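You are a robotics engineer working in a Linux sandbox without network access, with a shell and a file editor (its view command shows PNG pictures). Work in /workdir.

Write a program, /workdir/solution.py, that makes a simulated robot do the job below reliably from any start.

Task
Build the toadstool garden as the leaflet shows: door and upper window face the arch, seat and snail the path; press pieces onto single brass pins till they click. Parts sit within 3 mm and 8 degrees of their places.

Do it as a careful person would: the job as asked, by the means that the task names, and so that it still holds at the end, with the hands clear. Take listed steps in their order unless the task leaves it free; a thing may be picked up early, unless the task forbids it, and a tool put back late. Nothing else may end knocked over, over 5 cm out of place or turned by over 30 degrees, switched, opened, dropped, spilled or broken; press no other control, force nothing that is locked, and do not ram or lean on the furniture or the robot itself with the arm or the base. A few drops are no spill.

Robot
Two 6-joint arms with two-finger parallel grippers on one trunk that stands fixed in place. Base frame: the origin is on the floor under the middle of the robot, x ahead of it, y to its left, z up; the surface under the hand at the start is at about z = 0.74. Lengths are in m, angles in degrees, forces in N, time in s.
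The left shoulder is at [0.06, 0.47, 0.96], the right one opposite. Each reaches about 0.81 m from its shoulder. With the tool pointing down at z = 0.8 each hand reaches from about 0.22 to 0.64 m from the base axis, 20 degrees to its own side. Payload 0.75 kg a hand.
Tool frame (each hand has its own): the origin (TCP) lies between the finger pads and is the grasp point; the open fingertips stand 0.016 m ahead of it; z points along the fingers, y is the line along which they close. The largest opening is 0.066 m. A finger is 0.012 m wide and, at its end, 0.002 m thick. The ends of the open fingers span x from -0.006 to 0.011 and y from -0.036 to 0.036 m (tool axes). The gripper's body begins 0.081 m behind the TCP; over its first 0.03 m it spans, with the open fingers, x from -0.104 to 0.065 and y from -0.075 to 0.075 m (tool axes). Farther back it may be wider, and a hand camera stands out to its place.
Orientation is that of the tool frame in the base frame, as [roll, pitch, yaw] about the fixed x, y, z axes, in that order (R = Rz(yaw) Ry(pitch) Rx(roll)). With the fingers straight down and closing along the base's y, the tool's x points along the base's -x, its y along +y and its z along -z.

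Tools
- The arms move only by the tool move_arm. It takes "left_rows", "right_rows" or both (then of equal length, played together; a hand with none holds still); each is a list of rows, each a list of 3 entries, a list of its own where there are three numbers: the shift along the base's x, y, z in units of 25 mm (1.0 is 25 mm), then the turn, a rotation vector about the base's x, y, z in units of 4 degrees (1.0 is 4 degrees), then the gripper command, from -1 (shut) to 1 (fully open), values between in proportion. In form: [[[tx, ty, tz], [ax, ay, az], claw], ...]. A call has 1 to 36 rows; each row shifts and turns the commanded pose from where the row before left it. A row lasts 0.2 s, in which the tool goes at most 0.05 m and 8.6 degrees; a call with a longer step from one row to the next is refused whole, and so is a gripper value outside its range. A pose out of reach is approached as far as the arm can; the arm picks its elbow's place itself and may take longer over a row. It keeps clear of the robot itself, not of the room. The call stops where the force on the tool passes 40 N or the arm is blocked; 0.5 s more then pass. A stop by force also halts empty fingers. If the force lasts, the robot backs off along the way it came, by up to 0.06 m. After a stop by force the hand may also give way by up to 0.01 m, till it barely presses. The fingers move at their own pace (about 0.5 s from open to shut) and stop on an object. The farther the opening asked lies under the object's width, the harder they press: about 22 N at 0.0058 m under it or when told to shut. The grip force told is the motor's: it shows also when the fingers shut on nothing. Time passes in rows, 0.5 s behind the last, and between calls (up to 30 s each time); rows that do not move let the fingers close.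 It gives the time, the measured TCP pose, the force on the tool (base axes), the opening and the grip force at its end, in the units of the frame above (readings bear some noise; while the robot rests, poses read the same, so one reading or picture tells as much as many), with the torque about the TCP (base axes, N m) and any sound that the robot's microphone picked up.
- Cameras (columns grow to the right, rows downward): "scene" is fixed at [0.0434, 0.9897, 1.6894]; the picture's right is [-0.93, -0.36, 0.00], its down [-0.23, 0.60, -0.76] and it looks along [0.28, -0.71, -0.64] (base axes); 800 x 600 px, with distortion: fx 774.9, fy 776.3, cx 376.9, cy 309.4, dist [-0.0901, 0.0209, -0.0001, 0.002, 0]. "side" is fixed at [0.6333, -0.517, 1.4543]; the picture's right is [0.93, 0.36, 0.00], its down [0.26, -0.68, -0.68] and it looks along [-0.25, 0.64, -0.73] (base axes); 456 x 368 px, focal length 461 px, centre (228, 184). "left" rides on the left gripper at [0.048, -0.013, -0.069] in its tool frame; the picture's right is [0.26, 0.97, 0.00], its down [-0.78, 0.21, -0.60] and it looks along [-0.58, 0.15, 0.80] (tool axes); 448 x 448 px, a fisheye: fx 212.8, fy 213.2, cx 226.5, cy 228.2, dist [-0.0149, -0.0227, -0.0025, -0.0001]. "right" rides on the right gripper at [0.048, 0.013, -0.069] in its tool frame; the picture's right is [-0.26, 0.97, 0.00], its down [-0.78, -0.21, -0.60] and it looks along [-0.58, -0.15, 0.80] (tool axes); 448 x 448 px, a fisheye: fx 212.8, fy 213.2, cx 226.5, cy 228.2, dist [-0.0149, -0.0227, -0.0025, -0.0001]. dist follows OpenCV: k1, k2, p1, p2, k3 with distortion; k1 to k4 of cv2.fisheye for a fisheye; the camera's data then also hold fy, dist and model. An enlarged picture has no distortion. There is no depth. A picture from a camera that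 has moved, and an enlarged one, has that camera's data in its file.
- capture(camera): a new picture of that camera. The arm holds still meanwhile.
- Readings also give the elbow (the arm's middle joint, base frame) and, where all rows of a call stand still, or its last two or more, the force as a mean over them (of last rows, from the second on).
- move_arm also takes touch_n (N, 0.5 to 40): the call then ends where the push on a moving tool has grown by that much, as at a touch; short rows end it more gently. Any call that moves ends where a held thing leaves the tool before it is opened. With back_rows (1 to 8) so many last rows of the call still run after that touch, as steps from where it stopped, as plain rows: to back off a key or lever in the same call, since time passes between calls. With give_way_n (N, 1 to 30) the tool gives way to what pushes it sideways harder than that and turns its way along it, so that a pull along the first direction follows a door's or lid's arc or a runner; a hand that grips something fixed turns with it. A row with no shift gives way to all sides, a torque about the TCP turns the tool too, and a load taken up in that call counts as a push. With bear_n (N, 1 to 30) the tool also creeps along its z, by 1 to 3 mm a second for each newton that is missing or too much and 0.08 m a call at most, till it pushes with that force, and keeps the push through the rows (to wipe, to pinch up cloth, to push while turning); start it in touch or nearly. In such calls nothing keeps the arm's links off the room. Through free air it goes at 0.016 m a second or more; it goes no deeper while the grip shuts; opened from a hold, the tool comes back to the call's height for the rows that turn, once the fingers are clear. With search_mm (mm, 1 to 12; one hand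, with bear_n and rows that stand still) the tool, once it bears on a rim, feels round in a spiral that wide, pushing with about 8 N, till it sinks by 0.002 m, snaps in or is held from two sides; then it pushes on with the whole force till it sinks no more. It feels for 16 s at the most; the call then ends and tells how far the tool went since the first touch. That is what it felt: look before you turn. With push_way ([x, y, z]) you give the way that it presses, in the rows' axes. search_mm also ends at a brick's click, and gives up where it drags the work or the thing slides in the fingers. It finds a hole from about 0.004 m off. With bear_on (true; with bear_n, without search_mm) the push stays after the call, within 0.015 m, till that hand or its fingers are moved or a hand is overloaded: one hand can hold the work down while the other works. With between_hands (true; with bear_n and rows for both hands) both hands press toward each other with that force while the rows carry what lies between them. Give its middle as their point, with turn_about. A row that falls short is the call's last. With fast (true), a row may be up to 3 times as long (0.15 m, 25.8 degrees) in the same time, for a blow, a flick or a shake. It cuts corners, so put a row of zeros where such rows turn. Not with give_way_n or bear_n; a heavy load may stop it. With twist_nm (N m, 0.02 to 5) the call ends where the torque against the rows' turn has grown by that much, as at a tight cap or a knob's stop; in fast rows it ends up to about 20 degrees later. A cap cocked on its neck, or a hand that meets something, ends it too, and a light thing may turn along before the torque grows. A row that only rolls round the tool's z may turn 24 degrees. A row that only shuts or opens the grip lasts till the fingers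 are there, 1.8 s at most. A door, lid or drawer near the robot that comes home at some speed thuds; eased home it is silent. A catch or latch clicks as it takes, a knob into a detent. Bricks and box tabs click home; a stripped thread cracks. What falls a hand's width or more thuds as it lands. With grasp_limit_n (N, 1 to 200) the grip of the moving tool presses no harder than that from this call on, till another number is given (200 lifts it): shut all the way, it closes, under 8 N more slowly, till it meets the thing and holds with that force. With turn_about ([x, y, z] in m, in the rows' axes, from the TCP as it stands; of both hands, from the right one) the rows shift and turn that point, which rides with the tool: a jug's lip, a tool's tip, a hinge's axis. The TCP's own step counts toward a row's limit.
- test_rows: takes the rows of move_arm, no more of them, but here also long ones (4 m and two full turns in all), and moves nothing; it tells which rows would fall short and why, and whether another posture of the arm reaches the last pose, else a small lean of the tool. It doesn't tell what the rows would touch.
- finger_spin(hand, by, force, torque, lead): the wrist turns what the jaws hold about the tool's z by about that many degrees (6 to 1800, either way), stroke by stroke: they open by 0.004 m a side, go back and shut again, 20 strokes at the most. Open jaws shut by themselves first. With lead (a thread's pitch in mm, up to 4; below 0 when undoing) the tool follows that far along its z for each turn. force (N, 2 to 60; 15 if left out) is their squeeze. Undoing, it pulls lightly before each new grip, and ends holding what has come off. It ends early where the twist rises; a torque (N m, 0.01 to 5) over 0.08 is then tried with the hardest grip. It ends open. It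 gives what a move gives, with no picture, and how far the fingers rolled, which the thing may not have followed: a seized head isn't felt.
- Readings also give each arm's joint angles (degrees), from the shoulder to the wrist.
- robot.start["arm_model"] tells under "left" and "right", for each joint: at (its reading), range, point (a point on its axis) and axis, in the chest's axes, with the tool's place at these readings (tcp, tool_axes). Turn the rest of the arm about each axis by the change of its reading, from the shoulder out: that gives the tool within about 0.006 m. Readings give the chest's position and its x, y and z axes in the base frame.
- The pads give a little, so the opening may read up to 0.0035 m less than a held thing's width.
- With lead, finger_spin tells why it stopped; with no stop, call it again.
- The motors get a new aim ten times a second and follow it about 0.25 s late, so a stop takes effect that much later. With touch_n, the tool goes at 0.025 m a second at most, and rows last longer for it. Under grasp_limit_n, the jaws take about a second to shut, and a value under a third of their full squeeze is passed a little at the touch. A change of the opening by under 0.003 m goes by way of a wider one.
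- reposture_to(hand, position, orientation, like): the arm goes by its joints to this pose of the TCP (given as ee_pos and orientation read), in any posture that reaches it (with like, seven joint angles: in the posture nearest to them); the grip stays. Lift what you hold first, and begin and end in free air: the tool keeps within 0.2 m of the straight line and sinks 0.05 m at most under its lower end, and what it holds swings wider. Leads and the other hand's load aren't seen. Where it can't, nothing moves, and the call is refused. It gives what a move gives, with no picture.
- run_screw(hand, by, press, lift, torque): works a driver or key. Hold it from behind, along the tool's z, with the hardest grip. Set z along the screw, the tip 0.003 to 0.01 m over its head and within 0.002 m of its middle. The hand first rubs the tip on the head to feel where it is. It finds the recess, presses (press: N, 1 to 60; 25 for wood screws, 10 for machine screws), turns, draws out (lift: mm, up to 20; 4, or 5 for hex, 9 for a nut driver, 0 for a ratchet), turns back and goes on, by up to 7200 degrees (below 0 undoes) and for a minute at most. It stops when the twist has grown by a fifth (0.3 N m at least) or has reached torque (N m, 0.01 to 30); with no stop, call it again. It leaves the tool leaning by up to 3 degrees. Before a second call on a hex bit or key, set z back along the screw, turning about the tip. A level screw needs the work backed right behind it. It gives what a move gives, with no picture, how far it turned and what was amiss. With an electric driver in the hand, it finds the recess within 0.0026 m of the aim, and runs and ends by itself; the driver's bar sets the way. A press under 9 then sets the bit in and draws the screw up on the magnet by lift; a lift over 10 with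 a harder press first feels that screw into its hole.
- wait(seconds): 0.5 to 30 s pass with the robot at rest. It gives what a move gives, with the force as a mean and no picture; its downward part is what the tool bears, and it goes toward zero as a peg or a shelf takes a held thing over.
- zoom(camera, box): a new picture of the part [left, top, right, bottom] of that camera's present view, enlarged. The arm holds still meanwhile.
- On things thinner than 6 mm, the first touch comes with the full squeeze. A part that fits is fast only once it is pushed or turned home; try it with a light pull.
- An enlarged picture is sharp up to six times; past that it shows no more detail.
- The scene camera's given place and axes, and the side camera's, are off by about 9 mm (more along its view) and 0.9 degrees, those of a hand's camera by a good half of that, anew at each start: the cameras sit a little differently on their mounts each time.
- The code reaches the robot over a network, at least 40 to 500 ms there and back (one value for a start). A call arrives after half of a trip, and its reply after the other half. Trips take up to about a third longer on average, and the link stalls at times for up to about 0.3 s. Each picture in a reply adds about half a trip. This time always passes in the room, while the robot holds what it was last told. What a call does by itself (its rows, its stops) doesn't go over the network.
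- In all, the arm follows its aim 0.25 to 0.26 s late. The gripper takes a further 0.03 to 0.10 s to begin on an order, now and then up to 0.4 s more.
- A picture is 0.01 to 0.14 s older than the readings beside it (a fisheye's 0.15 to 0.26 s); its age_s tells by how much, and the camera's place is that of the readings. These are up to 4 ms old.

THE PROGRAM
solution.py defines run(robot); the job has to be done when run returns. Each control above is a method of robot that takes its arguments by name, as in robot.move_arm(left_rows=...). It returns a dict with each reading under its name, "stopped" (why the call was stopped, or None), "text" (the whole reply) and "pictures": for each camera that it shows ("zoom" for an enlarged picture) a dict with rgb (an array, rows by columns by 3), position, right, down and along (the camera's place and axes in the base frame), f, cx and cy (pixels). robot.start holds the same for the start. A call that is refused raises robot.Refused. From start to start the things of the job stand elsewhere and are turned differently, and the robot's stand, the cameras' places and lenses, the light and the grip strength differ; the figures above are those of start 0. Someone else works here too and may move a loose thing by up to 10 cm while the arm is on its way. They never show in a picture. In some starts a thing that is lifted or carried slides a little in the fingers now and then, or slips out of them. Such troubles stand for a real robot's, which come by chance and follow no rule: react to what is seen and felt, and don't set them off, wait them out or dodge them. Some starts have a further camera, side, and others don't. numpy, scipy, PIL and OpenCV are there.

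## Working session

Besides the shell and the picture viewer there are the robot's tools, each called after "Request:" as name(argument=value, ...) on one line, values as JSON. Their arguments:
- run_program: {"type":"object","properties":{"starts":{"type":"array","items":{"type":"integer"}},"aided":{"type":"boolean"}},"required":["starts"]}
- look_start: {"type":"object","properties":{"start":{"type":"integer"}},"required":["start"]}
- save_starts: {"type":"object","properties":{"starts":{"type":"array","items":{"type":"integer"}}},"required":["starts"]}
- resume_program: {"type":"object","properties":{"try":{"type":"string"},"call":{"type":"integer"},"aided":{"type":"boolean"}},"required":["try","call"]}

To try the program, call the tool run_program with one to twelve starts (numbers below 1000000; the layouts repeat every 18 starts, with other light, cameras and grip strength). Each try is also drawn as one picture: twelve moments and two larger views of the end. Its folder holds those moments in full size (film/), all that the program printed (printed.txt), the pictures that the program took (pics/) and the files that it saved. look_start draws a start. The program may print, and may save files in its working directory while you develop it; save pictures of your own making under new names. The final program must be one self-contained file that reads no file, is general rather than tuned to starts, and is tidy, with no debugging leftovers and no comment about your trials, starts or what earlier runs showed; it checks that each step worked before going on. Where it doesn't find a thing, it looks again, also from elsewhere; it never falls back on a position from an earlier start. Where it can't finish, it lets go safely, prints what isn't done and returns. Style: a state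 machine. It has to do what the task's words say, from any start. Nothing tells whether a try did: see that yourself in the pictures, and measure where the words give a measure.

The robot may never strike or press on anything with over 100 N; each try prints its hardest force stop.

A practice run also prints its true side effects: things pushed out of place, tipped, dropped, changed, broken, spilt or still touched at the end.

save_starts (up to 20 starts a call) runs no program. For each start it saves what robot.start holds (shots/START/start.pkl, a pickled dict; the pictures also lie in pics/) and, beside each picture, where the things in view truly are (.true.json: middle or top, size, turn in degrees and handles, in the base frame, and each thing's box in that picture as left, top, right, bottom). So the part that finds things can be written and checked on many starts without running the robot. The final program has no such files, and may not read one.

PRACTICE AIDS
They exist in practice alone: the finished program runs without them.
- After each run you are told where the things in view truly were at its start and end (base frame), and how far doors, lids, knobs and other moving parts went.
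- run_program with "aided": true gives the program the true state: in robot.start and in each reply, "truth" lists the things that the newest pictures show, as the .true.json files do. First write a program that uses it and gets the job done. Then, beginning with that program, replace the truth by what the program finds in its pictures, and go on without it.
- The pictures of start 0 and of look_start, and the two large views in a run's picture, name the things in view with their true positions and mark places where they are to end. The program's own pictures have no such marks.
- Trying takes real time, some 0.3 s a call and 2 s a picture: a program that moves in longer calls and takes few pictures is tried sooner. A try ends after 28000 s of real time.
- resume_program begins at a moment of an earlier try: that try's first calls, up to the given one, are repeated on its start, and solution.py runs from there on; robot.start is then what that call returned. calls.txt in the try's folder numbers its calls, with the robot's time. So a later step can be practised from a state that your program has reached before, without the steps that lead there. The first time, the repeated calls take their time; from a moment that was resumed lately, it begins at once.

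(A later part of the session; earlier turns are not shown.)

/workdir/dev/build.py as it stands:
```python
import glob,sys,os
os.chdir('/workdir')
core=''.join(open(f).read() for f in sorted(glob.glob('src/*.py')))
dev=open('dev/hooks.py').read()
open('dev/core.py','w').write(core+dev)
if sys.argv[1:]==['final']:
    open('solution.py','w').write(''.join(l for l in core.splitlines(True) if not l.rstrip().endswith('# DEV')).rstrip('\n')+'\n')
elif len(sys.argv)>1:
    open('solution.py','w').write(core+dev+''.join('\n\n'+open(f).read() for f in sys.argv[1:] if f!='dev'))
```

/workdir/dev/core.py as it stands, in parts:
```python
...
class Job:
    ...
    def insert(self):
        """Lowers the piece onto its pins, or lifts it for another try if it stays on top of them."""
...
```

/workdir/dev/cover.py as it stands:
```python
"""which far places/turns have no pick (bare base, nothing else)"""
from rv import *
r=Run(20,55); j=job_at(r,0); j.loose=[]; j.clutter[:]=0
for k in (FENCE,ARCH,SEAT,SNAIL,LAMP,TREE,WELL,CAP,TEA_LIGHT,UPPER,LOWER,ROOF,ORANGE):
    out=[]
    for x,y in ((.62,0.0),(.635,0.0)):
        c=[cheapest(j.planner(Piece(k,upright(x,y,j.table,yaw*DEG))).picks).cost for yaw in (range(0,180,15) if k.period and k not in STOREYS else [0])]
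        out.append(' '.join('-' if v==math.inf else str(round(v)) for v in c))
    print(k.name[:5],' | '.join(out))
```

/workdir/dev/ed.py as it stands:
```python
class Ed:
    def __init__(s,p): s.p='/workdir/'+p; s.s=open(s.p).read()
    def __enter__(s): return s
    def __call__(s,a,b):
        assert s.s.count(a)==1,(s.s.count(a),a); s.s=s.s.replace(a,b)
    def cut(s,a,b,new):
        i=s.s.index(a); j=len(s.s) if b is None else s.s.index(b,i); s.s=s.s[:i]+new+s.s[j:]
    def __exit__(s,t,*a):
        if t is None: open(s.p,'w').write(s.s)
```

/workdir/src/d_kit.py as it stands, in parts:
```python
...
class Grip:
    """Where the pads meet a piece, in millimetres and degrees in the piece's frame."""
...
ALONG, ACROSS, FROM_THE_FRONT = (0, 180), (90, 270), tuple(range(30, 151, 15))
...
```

```bash
cd /workdir && python - <<'E'
import sys; sys.path.insert(0,'dev')
from ed import Ed
with Ed('src/g_arm.py') as e:
    e('np.array([120, 68, 150','np.array([120, 69.3, 150')
with Ed('src/i_room.py') as e:
    e('TILTS = (0, 10, 20, 30, 40, 46, 52, 58)','TILTS = (0, 10, 20, 30, 40, 46, 49, 52, 55, 58)')
with Ed('src/d_kit.py') as e:
    e('[Grip((0, 0, 14), 29)]','[Grip((0, 0, 14), 29), Grip((0, 0, 20), 29, cost=8)]')
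    e('[Grip((0, 0, 16), 36.8)]','[Grip((0, 0, 16), 36.8), Grip((0, 0, 19), 36.8, cost=8)]')
    e('[Grip((0, 0, 24), 27)]','[Grip((0, 0, 24), 27), Grip((0, 0, 28), 27, cost=8)]')
    e('''Grip((0, 0, 15.5), 15.8, ALONG, 48), Grip((0, 3, 16), 36, ACROSS, 12)], period=360)''','''Grip((0, 0, 15.5), 15.8, ALONG, 48), Grip((0, 3, 16), 36, ACROSS, 12),
             Grip((0, 0, 19.5), 15.8, ALONG, 48, cost=8), Grip((0, 3, 20), 36, ACROSS, 12, cost=8)], period=360)''')
    e('''Grip((3, 0, 22), 11.8, ALONG, 60), Grip((-4, 0, 22), 34.7, ACROSS, cost=8)], period=360)''','''Grip((3, 0, 22), 11.8, ALONG, 60), Grip((3, 0, 26), 11.8, ALONG, 60, cost=8),
              Grip((-4, 0, 22), 34.7, ACROSS, cost=8)], period=360)''')
E
python dev/build.py dev; cd dev; python cover.py | tr '\n' ';'
```

```text
fence 9 5 3 3 4 5 11 5 4 3 3 5 | 11 5 4 4 5 7 12 8 5 4 4 5;arch 7 4 4 3 4 5 10 5 4 3 4 4 | 8 5 4 4 5 7 12 7 5 4 4 5;seat 19 12 5 5 4 10 26 7 6 5 6 14 | - - 21 17 18 - - - 17 - - -;snail 13 7 5 5 6 10 18 10 5 4 4 7 | 29 23 52 20 - 32 29 20 13 8 10 13;lamp 6 | 20;tree 5 | 15;well 7 | -;small - | -;tea l 6 | -;upper 4 | 5;lower 4 | 5;roof 4 | 5;orang 4 | 10;
```

Request:
run_program(starts=[53,55,57,58,59,60,61,62,63], aided=true)

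```text
start 53: the program ran to its end; ended at 998 s after 742 calls; force stops 0; side effects: none; picture: runs/022_start53/film.png
truly, at the start (base frame, m): garden base middle [0.482, 0.112, 0.753], turned -90.0 degrees; picket fence middle [0.391, -0.103, 0.755], turned -113.0 degrees; picket fence middle [0.616, -0.095, 0.755], turned -97.0 degrees; picket fence middle [0.626, 0.116, 0.755], turned -68.0 degrees; picket fence middle [0.562, -0.123, 0.755], turned 97.0 degrees; rose arch middle [0.506, -0.078, 0.768], turned -65.0 degrees; blue garden seat middle [0.348, 0.0, 0.755], turned -141.0 degrees; orange snail middle [0.671, -0.144, 0.756], turned -138.0 degrees; battery tea light middle [0.331, 0.066, 0.757], turned -99.0 degrees; lower cottage storey middle [0.43, 0.329, 0.763], turned -69.0 degrees; upper cottage storey middle [0.319, 0.264, 0.767], turned 168.0 degrees; red cottage roof middle [0.59, 0.333, 0.771], turned -90.0 degrees; stone well middle [0.455, -0.063, 0.75], turned 134.0 degrees; tiny yellow toadstool middle [0.309, -0.06, 0.758], turned -6.0 degrees; tiny purple toadstool middle [0.344, 0.13, 0.758], turned -17.0 degrees; tiny orange toadstool middle [0.274, 0.11, 0.758], turned 15.0 degrees
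truly, at the end (base frame, m): garden base middle [0.482, 0.112, 0.753], turned -90.0 degrees; picket fence middle [0.446, 0.006, 0.773], turned 1.0 degrees; picket fence middle [0.411, 0.167, 0.773], turned -90.0 degrees; picket fence middle [0.446, 0.218, 0.773], turned 1.0 degrees; picket fence middle [0.411, 0.057, 0.773], turned 90.0 degrees; rose arch middle [0.411, 0.112, 0.786], turned -90.0 degrees; blue garden seat middle [0.449, 0.079, 0.773], turned 179.0 degrees; orange snail middle [0.499, 0.016, 0.774], turned -89.0 degrees; battery tea light middle [0.514, 0.111, 0.775], turned -88.0 degrees; lower cottage storey middle [0.513, 0.113, 0.781], turned -90.0 degrees; upper cottage storey middle [0.513, 0.114, 0.824], turned -89.0 degrees; red cottage roof middle [0.512, 0.114, 0.872], turned -121.0 degrees; stone well middle [0.448, 0.039, 0.768], turned 157.0 degrees; tiny yellow toadstool middle [0.492, 0.184, 0.776], turned 25.0 degrees; tiny purple toadstool middle [0.446, 0.182, 0.776], turned -65.0 degrees; tiny orange toadstool middle [0.49, 0.057, 0.776], turned 148.0 degrees
trouble: the tea light is not where it was
the garden is built
cpu 68 shots 151 MB 365

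start 55: the program ran to its end; ended at 988 s after 843 calls; force stops 0; side effects: none; picture: runs/022_start55/film.png
truly, at the start (base frame, m): garden base middle [0.482, 0.062, 0.753], turned -90.0 degrees; picket fence middle [0.612, -0.186, 0.755], turned 32.0 degrees; picket fence middle [0.368, -0.159, 0.755], turned 65.0 degrees; picket fence middle [0.321, 0.099, 0.755], turned 147.0 degrees; picket fence middle [0.491, -0.184, 0.755], turned -113.0 degrees; rose arch middle [0.522, -0.113, 0.768], turned -78.0 degrees; blue garden seat middle [0.636, -0.059, 0.755], turned 136.0 degrees; orange snail middle [0.626, -0.006, 0.756], turned 87.0 degrees; battery tea light middle [0.282, 0.33, 0.757], turned 86.0 degrees; lower cottage storey middle [0.351, 0.264, 0.763], turned 9.0 degrees; upper cottage storey middle [0.468, 0.259, 0.767], turned -89.0 degrees; red cottage roof middle [0.595, 0.271, 0.771], turned -101.0 degrees; stone well middle [0.294, -0.187, 0.75], turned 145.0 degrees; tiny yellow toadstool middle [0.423, -0.139, 0.758], turned -74.0 degrees; tiny purple toadstool middle [0.337, -0.013, 0.758], turned 152.0 degrees; tiny orange toadstool middle [0.36, -0.084, 0.758], turned -124.0 degrees
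truly, at the end (base frame, m): garden base middle [0.482, 0.062, 0.753], turned -90.0 degrees; picket fence middle [0.41, 0.007, 0.773], turned 90.0 degrees; picket fence middle [0.446, -0.044, 0.773], turned 0.0 degrees; picket fence middle [0.411, 0.117, 0.773], turned 89.0 degrees; picket fence middle [0.445, 0.168, 0.773], turned 180.0 degrees; rose arch middle [0.411, 0.062, 0.786], turned -91.0 degrees; blue garden seat middle [0.448, 0.029, 0.773], turned 180.0 degrees; orange snail middle [0.498, -0.035, 0.774], turned -90.0 degrees; battery tea light middle [0.513, 0.062, 0.775], turned -68.0 degrees; lower cottage storey middle [0.513, 0.063, 0.781], turned -90.0 degrees; upper cottage storey middle [0.512, 0.063, 0.824], turned -89.0 degrees; red cottage roof middle [0.512, 0.064, 0.872], turned -148.0 degrees; stone well middle [0.448, -0.011, 0.768], turned 118.0 degrees; tiny yellow toadstool middle [0.492, 0.134, 0.776], turned -141.0 degrees; tiny purple toadstool middle [0.446, 0.132, 0.776], turned 104.0 degrees; tiny orange toadstool middle [0.49, 0.007, 0.776], turned -106.0 degrees
the garden is built
cpu 68 shots 141 MB 363

start 57: the program ran to its end; ended at 1079 s after 729 calls; force stops 0; side effects: none; picture: runs/022_start57/film.png
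truly, at the start (base frame, m): garden base middle [0.458, 0.012, 0.753], turned -86.0 degrees; picket fence middle [0.587, -0.269, 0.755], turned 100.0 degrees; picket fence middle [0.602, 0.121, 0.755], turned 141.0 degrees; picket fence middle [0.313, -0.248, 0.755], turned -156.0 degrees; picket fence middle [0.318, -0.087, 0.755], turned -3.0 degrees; rose arch middle [0.601, -0.041, 0.768], turned -72.0 degrees; blue garden seat middle [0.331, -0.145, 0.755], turned 89.0 degrees; orange snail middle [0.629, -0.127, 0.756], turned -64.0 degrees; battery tea light middle [0.326, 0.19, 0.757], turned -97.0 degrees; lower cottage storey middle [0.402, 0.21, 0.763], turned -63.0 degrees; upper cottage storey middle [0.487, 0.228, 0.767], turned -114.0 degrees; red cottage roof middle [0.593, 0.248, 0.771], turned -87.0 degrees; stone well middle [0.624, -0.188, 0.75], turned -104.0 degrees; tiny yellow toadstool middle [0.388, -0.204, 0.758], turned 133.0 degrees; tiny purple toadstool middle [0.315, -0.199, 0.758], turned 122.0 degrees; tiny orange toadstool middle [0.458, -0.198, 0.758], turned -121.0 degrees
truly, at the end (base frame, m): garden base middle [0.458, 0.012, 0.753], turned -86.0 degrees; picket fence middle [0.428, -0.096, 0.773], turned -177.0 degrees; picket fence middle [0.383, 0.062, 0.773], turned 93.0 degrees; picket fence middle [0.415, 0.115, 0.773], turned -176.0 degrees; picket fence middle [0.39, -0.048, 0.773], turned 93.0 degrees; rose arch middle [0.387, 0.007, 0.786], turned -86.0 degrees; blue garden seat middle [0.427, -0.023, 0.773], turned -176.0 degrees; orange snail middle [0.481, -0.084, 0.774], turned -87.0 degrees; battery tea light middle [0.49, 0.015, 0.775], turned 12.0 degrees; lower cottage storey middle [0.489, 0.015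, 0.781], turned -86.0 degrees; upper cottage storey middle [0.49, 0.014, 0.824], turned -86.0 degrees; red cottage roof middle [0.489, 0.015, 0.872], turned -81.0 degrees; stone well middle [0.429, -0.063, 0.768], turned -42.0 degrees; tiny yellow toadstool middle [0.463, 0.084, 0.776], turned 91.0 degrees; tiny purple toadstool middle [0.418, 0.079, 0.776], turned 110.0 degrees; tiny orange toadstool middle [0.469, -0.043, 0.776], turned -38.0 degrees
the garden is built
cpu 65 shots 134 MB 364

start 58: the program ran to its end; ended at 1207 s after 867 calls; force stops 0; side effects: none; picture: runs/022_start58/film.png
truly, at the start (base frame, m): garden base middle [0.476, 0.07, 0.753], turned 89.0 degrees; picket fence middle [0.632, -0.169, 0.755], turned 120.0 degrees; picket fence middle [0.547, -0.189, 0.755], turned -136.0 degrees; picket fence middle [0.631, 0.144, 0.755], turned 12.0 degrees; picket fence middle [0.371, -0.105, 0.755], turned -93.0 degrees; rose arch middle [0.503, -0.121, 0.768], turned -113.0 degrees; blue garden seat middle [0.405, -0.182, 0.755], turned 36.0 degrees; orange snail middle [0.657, -0.077, 0.756], turned 75.0 degrees; battery tea light middle [0.272, 0.097, 0.757], turned -102.0 degrees; lower cottage storey middle [0.406, 0.245, 0.763], turned -80.0 degrees; upper cottage storey middle [0.498, 0.301, 0.767], turned -131.0 degrees; red cottage roof middle [0.618, 0.28, 0.771], turned -73.0 degrees; stone well middle [0.434, -0.133, 0.75], turned -102.0 degrees; tiny yellow toadstool middle [0.352, 0.058, 0.758], turned -104.0 degrees; tiny purple toadstool middle [0.297, -0.146, 0.758], turned -131.0 degrees; tiny orange toadstool middle [0.3, 0.191, 0.758], turned -56.0 degrees
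truly, at the end (base frame, m): garden base middle [0.475, 0.069, 0.753], turned 89.0 degrees; picket fence middle [0.545, 0.013, 0.773], turned 89.0 degrees; picket fence middle [0.51, -0.037, 0.773], turned 179.0 degrees; picket fence middle [0.547, 0.123, 0.773], turned -91.0 degrees; picket fence middle [0.513, 0.174, 0.773], turned -1.0 degrees; rose arch middle [0.547, 0.068, 0.786], turned -92.0 degrees; blue garden seat middle [0.508, 0.102, 0.773], turned -3.0 degrees; orange snail middle [0.46, 0.166, 0.774], turned 89.0 degrees; battery tea light middle [0.443, 0.07, 0.775], turned 53.0 degrees; lower cottage storey middle [0.443, 0.071, 0.781], turned 89.0 degrees; upper cottage storey middle [0.443, 0.071, 0.824], turned 90.0 degrees; red cottage roof middle [0.442, 0.072, 0.872], turned -105.0 degrees; stone well middle [0.511, 0.142, 0.768], turned -94.0 degrees; tiny yellow toadstool middle [0.464, -0.003, 0.776], turned -117.0 degrees; tiny purple toadstool middle [0.51, -0.001, 0.776], turned 139.0 degrees; tiny orange toadstool middle [0.468, 0.124, 0.776], turned 33.0 degrees
the garden is built
cpu 67 shots 140 MB 349

start 59: the program ran to its end; ended at 990 s after 838 calls; force stops 0; side effects: none; picture: runs/022_start59/film.png
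truly, at the start (base frame, m): garden base middle [0.487, -0.077, 0.753], turned -178.0 degrees; picket fence middle [0.709, -0.314, 0.755], turned -129.0 degrees; picket fence middle [0.656, -0.23, 0.755], turned 94.0 degrees; picket fence middle [0.426, -0.268, 0.755], turned 76.0 degrees; picket fence middle [0.479, -0.242, 0.755], turned -115.0 degrees; rose arch middle [0.597, -0.28, 0.768], turned -84.0 degrees; blue garden seat middle [0.49, -0.341, 0.755], turned -51.0 degrees; orange snail middle [0.574, -0.217, 0.756], turned -92.0 degrees; battery tea light middle [0.318, 0.142, 0.757], turned -91.0 degrees; lower cottage storey middle [0.394, 0.066, 0.763], turned -76.0 degrees; upper cottage storey middle [0.425, 0.158, 0.767], turned -101.0 degrees; red cottage roof middle [0.618, 0.077, 0.771], turned -92.0 degrees; stone well middle [0.283, -0.262, 0.75], turned -46.0 degrees; tiny yellow toadstool middle [0.288, -0.315, 0.758], turned 20.0 degrees; tiny purple toadstool middle [0.337, -0.356, 0.758], turned -176.0 degrees; tiny orange toadstool middle [0.575, -0.337, 0.758], turned 130.0 degrees
truly, at the end (base frame, m): garden base middle [0.485, -0.079, 0.753], turned -179.0 degrees; picket fence middle [0.538, -0.006, 0.773], turned -180.0 degrees; picket fence middle [0.59, -0.04, 0.773], turned 92.0 degrees; picket fence middle [0.428, -0.009, 0.773], turned 1.0 degrees; picket fence middle [0.378, -0.045, 0.773], turned -89.0 degrees; rose arch middle [0.483, -0.008, 0.786], turned -179.0 degrees; blue garden seat middle [0.451, -0.046, 0.773], turned 92.0 degrees; orange snail middle [0.389, -0.098, 0.774], turned -179.0 degrees; battery tea light middle [0.486, -0.11, 0.775], turned -88.0 degrees; lower cottage storey middle [0.485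, -0.111, 0.781], turned -178.0 degrees; upper cottage storey middle [0.484, -0.111, 0.824], turned -178.0 degrees; red cottage roof middle [0.484, -0.111, 0.872], turned -91.0 degrees; stone well middle [0.411, -0.047, 0.768], turned -15.0 degrees; tiny yellow toadstool middle [0.557, -0.087, 0.776], turned -94.0 degrees; tiny purple toadstool middle [0.554, -0.041, 0.776], turned -131.0 degrees; tiny orange toadstool middle [0.43, -0.088, 0.776], turned 166.0 degrees
trouble: the purple toadstool has not stayed in its place
the garden is built
cpu 77 shots 160 MB 363

start 60: the program ran to its end; ended at 1146 s after 879 calls; force stops 0; side effects: none; picture: runs/022_start60/film.png
truly, at the start (base frame, m): garden base middle [0.482, 0.062, 0.753], turned -90.0 degrees; picket fence middle [0.336, -0.148, 0.755], turned -14.0 degrees; picket fence middle [0.403, -0.162, 0.755], turned 48.0 degrees; picket fence middle [0.64, 0.05, 0.755], turned -79.0 degrees; picket fence middle [0.355, 0.013, 0.755], turned 127.0 degrees; rose arch middle [0.487, -0.122, 0.768], turned -84.0 degrees; blue garden seat middle [0.498, -0.191, 0.755], turned 101.0 degrees; orange snail middle [0.366, 0.075, 0.756], turned -85.0 degrees; battery tea light middle [0.416, 0.321, 0.757], turned -167.0 degrees; lower cottage storey middle [0.383, 0.245, 0.763], turned -58.0 degrees; upper cottage storey middle [0.512, 0.319, 0.767], turned -101.0 degrees; red cottage roof middle [0.622, 0.26, 0.771], turned -178.0 degrees; stone well middle [0.372, -0.097, 0.75], turned -59.0 degrees; tiny yellow toadstool middle [0.611, -0.159, 0.758], turned 107.0 degrees; tiny purple toadstool middle [0.661, -0.195, 0.758], turned -87.0 degrees; tiny orange toadstool middle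 [0.64, -0.044, 0.758], turned -56.0 degrees
truly, at the end (base frame, m): garden base middle [0.476, 0.056, 0.753], turned -89.0 degrees; picket fence middle [0.442, -0.051, 0.773], turned 1.0 degrees; picket fence middle [0.406, 0.0, 0.773], turned 91.0 degrees; picket fence middle [0.404, 0.109, 0.773], turned -90.0 degrees; picket fence middle [0.439, 0.161, 0.773], turned -179.0 degrees; rose arch middle [0.405, 0.055, 0.786], turned -91.0 degrees; blue garden seat middle [0.443, 0.022, 0.773], turned -178.0 degrees; orange snail middle [0.494, -0.041, 0.774], turned -89.0 degrees; battery tea light middle [0.508, 0.057, 0.775], turned 73.0 degrees; lower cottage storey middle [0.508, 0.057, 0.781], turned -89.0 degrees; upper cottage storey middle [0.508, 0.057, 0.824], turned -89.0 degrees; red cottage roof middle [0.508, 0.058, 0.872], turned 170.0 degrees; stone well middle [0.443, -0.018, 0.768], turned 14.0 degrees; tiny yellow toadstool middle [0.485, 0.128, 0.776], turned 179.0 degrees; tiny purple toadstool middle [0.439, 0.125, 0.776], turned -109.0 degrees; tiny orange toadstool middle [0.485, 0.001, 0.776], turned -1.0 degrees
the garden is built
cpu 81 shots 148 MB 361

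start 61: the program ran to its end; ended at 1076 s after 769 calls; force stops 0; side effects: none; picture: runs/022_start61/film.png
truly, at the start (base frame, m): garden base middle [0.482, 0.012, 0.753], turned -90.0 degrees; picket fence middle [0.605, -0.178, 0.755], turned -84.0 degrees; picket fence middle [0.467, -0.247, 0.755], turned 20.0 degrees; picket fence middle [0.605, -0.087, 0.755], turned 75.0 degrees; picket fence middle [0.306, -0.216, 0.755], turned 129.0 degrees; rose arch middle [0.53, -0.147, 0.768], turned -81.0 degrees; blue garden seat middle [0.549, -0.281, 0.755], turned -93.0 degrees; orange snail middle [0.426, -0.14, 0.756], turned -137.0 degrees; battery tea light middle [0.49, 0.208, 0.757], turned 59.0 degrees; lower cottage storey middle [0.344, 0.015, 0.763], turned 16.0 degrees; upper cottage storey middle [0.365, 0.211, 0.767], turned 139.0 degrees; red cottage roof middle [0.603, 0.258, 0.771], turned 4.0 degrees; stone well middle [0.391, -0.205, 0.75], turned -54.0 degrees; tiny yellow toadstool middle [0.344, -0.08, 0.758], turned -179.0 degrees; tiny purple toadstool middle [0.544, -0.223, 0.758], turned -116.0 degrees; tiny orange toadstool middle [0.607, 0.025, 0.758], turned 13.0 degrees
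truly, at the end (base frame, m): garden base middle [0.482, 0.012, 0.753], turned -90.0 degrees; picket fence middle [0.445, 0.118, 0.773], turned 0.0 degrees; picket fence middle [0.411, -0.043, 0.773], turned 90.0 degrees; picket fence middle [0.411, 0.067, 0.773], turned 91.0 degrees; picket fence middle [0.446, -0.094, 0.773], turned -180.0 degrees; rose arch middle [0.411, 0.012, 0.786], turned -91.0 degrees; blue garden seat middle [0.449, -0.022, 0.773], turned 179.0 degrees; orange snail middle [0.498, -0.085, 0.774], turned -90.0 degrees; battery tea light middle [0.513, 0.011, 0.775], turned 72.0 degrees; lower cottage storey middle [0.513, 0.013, 0.781], turned -91.0 degrees; upper cottage storey middle [0.513, 0.013, 0.824], turned -90.0 degrees; red cottage roof middle [0.513, 0.013, 0.872], turned 2.0 degrees; stone well middle [0.448, -0.061, 0.768], turned -9.0 degrees; tiny yellow toadstool middle [0.492, 0.084, 0.776], turned -148.0 degrees; tiny purple toadstool middle [0.446, 0.082, 0.776], turned -92.0 degrees; tiny orange toadstool middle [0.49, -0.043, 0.776], turned 59.0 degrees
the garden is built
cpu 64 shots 133 MB 365

start 62: the program ran to its end; ended at 1070 s after 745 calls; force stops 0; side effects: none; picture: runs/022_start62/film.png
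truly, at the start (base frame, m): garden base middle [0.47, -0.099, 0.753], turned -89.0 degrees; picket fence middle [0.542, -0.284, 0.755], turned -153.0 degrees; picket fence middle [0.605, -0.135, 0.755], turned -176.0 degrees; picket fence middle [0.68, -0.268, 0.755], turned 84.0 degrees; picket fence middle [0.723, -0.301, 0.755], turned -50.0 degrees; rose arch middle [0.594, -0.203, 0.768], turned -75.0 degrees; blue garden seat middle [0.586, -0.341, 0.755], turned -130.0 degrees; orange snail middle [0.486, -0.277, 0.756], turned 51.0 degrees; battery tea light middle [0.292, 0.161, 0.757], turned -133.0 degrees; lower cottage storey middle [0.397, 0.143, 0.763], turned -67.0 degrees; upper cottage storey middle [0.485, 0.142, 0.767], turned -110.0 degrees; red cottage roof middle [0.585, 0.13, 0.771], turned -92.0 degrees; stone well middle [0.357, -0.252, 0.75], turned -85.0 degrees; tiny yellow toadstool middle [0.427, -0.266, 0.758], turned -28.0 degrees; tiny purple toadstool middle [0.326, -0.172, 0.758], turned -133.0 degrees; tiny orange toadstool middle [0.282, -0.25, 0.758], turned 111.0 degrees
truly, at the end (base frame, m): garden base middle [0.47, -0.099, 0.753], turned -89.0 degrees; picket fence middle [0.397, -0.046, 0.773], turned -89.0 degrees; picket fence middle [0.436, -0.207, 0.773], turned -179.0 degrees; picket fence middle [0.4, -0.155, 0.773], turned 91.0 degrees; picket fence middle [0.432, 0.005, 0.773], turned 1.0 degrees; rose arch middle [0.399, -0.101, 0.786], turned -89.0 degrees; blue garden seat middle [0.437, -0.133, 0.773], turned -179.0 degrees; orange snail middle [0.488, -0.196, 0.774], turned -88.0 degrees; battery tea light middle [0.502, -0.098, 0.775], turned -167.0 degrees; lower cottage storey middle [0.501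, -0.099, 0.781], turned -89.0 degrees; upper cottage storey middle [0.501, -0.099, 0.824], turned -89.0 degrees; red cottage roof middle [0.5, -0.099, 0.872], turned -154.0 degrees; stone well middle [0.437, -0.173, 0.768], turned -35.0 degrees; tiny yellow toadstool middle [0.478, -0.027, 0.776], turned -72.0 degrees; tiny purple toadstool middle [0.432, -0.03, 0.776], turned -116.0 degrees; tiny orange toadstool middle [0.479, -0.154, 0.776], turned 17.0 degrees
the garden is built
cpu 65 shots 139 MB 362

start 63: the program ran to its end; ended at 1109 s after 777 calls; force stops 0; side effects: none; picture: runs/022_start63/film.png
truly, at the start (base frame, m): garden base middle [0.487, 0.029, 0.753], turned -91.0 degrees; picket fence middle [0.636, -0.174, 0.755], turned 133.0 degrees; picket fence middle [0.666, -0.268, 0.755], turned -4.0 degrees; picket fence middle [0.572, -0.173, 0.755], turned 78.0 degrees; picket fence middle [0.295, -0.042, 0.755], turned -167.0 degrees; rose arch middle [0.52, -0.203, 0.768], turned -97.0 degrees; blue garden seat middle [0.317, -0.089, 0.755], turned 160.0 degrees; orange snail middle [0.352, -0.029, 0.756], turned 7.0 degrees; battery tea light middle [0.311, 0.178, 0.757], turned -77.0 degrees; lower cottage storey middle [0.392, 0.223, 0.763], turned -172.0 degrees; upper cottage storey middle [0.648, 0.039, 0.767], turned -15.0 degrees; red cottage roof middle [0.603, 0.245, 0.771], turned 165.0 degrees; stone well middle [0.433, -0.233, 0.75], turned -1.0 degrees; tiny yellow toadstool middle [0.404, -0.18, 0.758], turned -163.0 degrees; tiny purple toadstool middle [0.355, -0.261, 0.758], turned -136.0 degrees; tiny orange toadstool middle [0.282, 0.115, 0.758], turned 80.0 degrees
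truly, at the end (base frame, m): garden base middle [0.487, 0.029, 0.753], turned -91.0 degrees; picket fence middle [0.452, 0.136, 0.773], turned 179.0 degrees; picket fence middle [0.416, -0.025, 0.773], turned 89.0 degrees; picket fence middle [0.45, -0.076, 0.773], turned -1.0 degrees; picket fence middle [0.417, 0.085, 0.773], turned 89.0 degrees; rose arch middle [0.416, 0.03, 0.786], turned -92.0 degrees; blue garden seat middle [0.453, -0.004, 0.773], turned 179.0 degrees; orange snail middle [0.503, -0.067, 0.774], turned -90.0 degrees; battery tea light middle [0.519, 0.029, 0.775], turned -3.0 degrees; lower cottage storey middle [0.519, 0.03, 0.781], turned -90.0 degrees; upper cottage storey middle [0.519, 0.031, 0.824], turned -93.0 degrees; red cottage roof middle [0.519, 0.031, 0.872], turned 164.0 degrees; stone well middle [0.452, -0.043, 0.768], turned 31.0 degrees; tiny yellow toadstool middle [0.498, 0.101, 0.776], turned -119.0 degrees; tiny purple toadstool middle [0.452, 0.1, 0.776], turned 167.0 degrees; tiny orange toadstool middle [0.495, -0.026, 0.776], turned -126.0 degrees
the garden is built
cpu 74 shots 137 MB 361
```

```bash
cd /workdir; wc -l src/*.py solution.py; ls runs | tail -20
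```

```text
    30 src/a_head.py
    63 src/b_geometry.py
    63 src/c_shapes.py
   179 src/d_kit.py
   210 src/e_vision.py
   112 src/f_lawn.py
   332 src/g_arm.py
   167 src/h_find.py
   260 src/i_room.py
   536 src/k_job.py
  1986 solution.py
  3938 total
019_start51
020_start45
020_start48
020_start50
020_start51
020_start52
020_start53
020_start54
020_start55
020_start56
021_start55
022_start53
022_start55
022_start57
022_start58
022_start59
022_start60
022_start61
022_start62
022_start63
```

```bash
cd /workdir; python dev/sm.py 022 2>&1 | cut -c1-220 | head -120
```

```text
53: S19 fen fen fen fen arc snap(held 0.82 4.2 4.2) sea lam wel ora pur yel tea(look 0.01) !658/490 the tea light is not where it was! S7 tea tre(held 0.44 0.1 0.1) tre(held 0.44 0.5 1.2)(held 0.44 0.0 0.3) low upp roo(u
55: S19 fen fen fen fen> fen arc(held 0.68 0.2 5.0) sna>(held 0.74 3.4 0.7) sna sea> sea lam> lam wel oraf pur yel tea{stopped in row 4 (left hand): the held thing left the tool; the comman} tre tre low upp roo(under 0.0
57: S19 fen fen fen(held 0.85 0.7 6.1)~ fen> fen arcfR sna sea lam(held 0.69 2.8 1.0) wel ora pur yel tea tre(held 0.43 0.1 0.7)(held 0.41 0.0 0.2) tre low uppf(under 0.66 [-1.7, 1.4, 0.5]) roo(under 0.0 [0.0, 0.0, 0.0])
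58: S19 fen fen fen fen>(held 0.91 0.5 7.1)~> fen arc> arc sna> sna sea> sea lam wel> wel ora pur(left [2.2, 4.4]) yel tea(held 0.92 6.0 0.7) tre trep lowp upp roo(under 0.0 [-0.0, 0.0, -0.0])(under 0.0 [0.0, 0.0, -0.0])
59: S19 fenp fen fenfR fenfRfR arc sna sea lam wel ora pur{None ['heard: pop']} !607/507 the purple toadstool has not stayed in its place! S9 pur yel tea{stopped in row 4 (right hand): the held thing left the tool; the c
60: S19 fen fen(held 0.87 3.8 2.3)RR~ fen fen> fen arc sna sea lam(held 0.77 2.6 1.1) wel ora pur>(held 0.78 1.2 8.9)~> pur> pur yel> yel tea tre tre> tre low upp roo(under 0.0 [0.0, -0.0, 0.0])(under 0.0 [0.0, 0.0, -0.0
61: S19 fen fen fen fen> fen arc sna sea lam wel ora pur(held 0.35 0.2 0.0) yel tea{stopped in row 4 (left hand): the held thing left the tool; the comman} tre tre low upp roo(under 0.0 [0.0, -0.0, -0.0])(under 0.0 [0.0,
62: S19 fen fen fen(held 0.85 1.1 6.9)~ fen> fen arc sna sea lam wel ora pur yel tea tre tre>(held 0.43 1.4 0.8) tre low upp(under 0.59 [-0.2, -0.4, 0.1]) roo(under 0.17 [-0.1, -0.3, 0.0])(under 0.01 [-0.0, 0.0, -0.0])L(
63: S19 fen fen fen fen> fen arc sna sea lam wel ora pur> pur yel> yel tea tre tre low upp roo(under 0.0 [-0.0, -0.0, -0.0])(under 0.0 [-0.0, 0.0, 0.0]) sma(under 0.83 [-0.5, 2.2, -0.3])(under 0.82 [-0.4, 2.4, 0.2])(unde
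```

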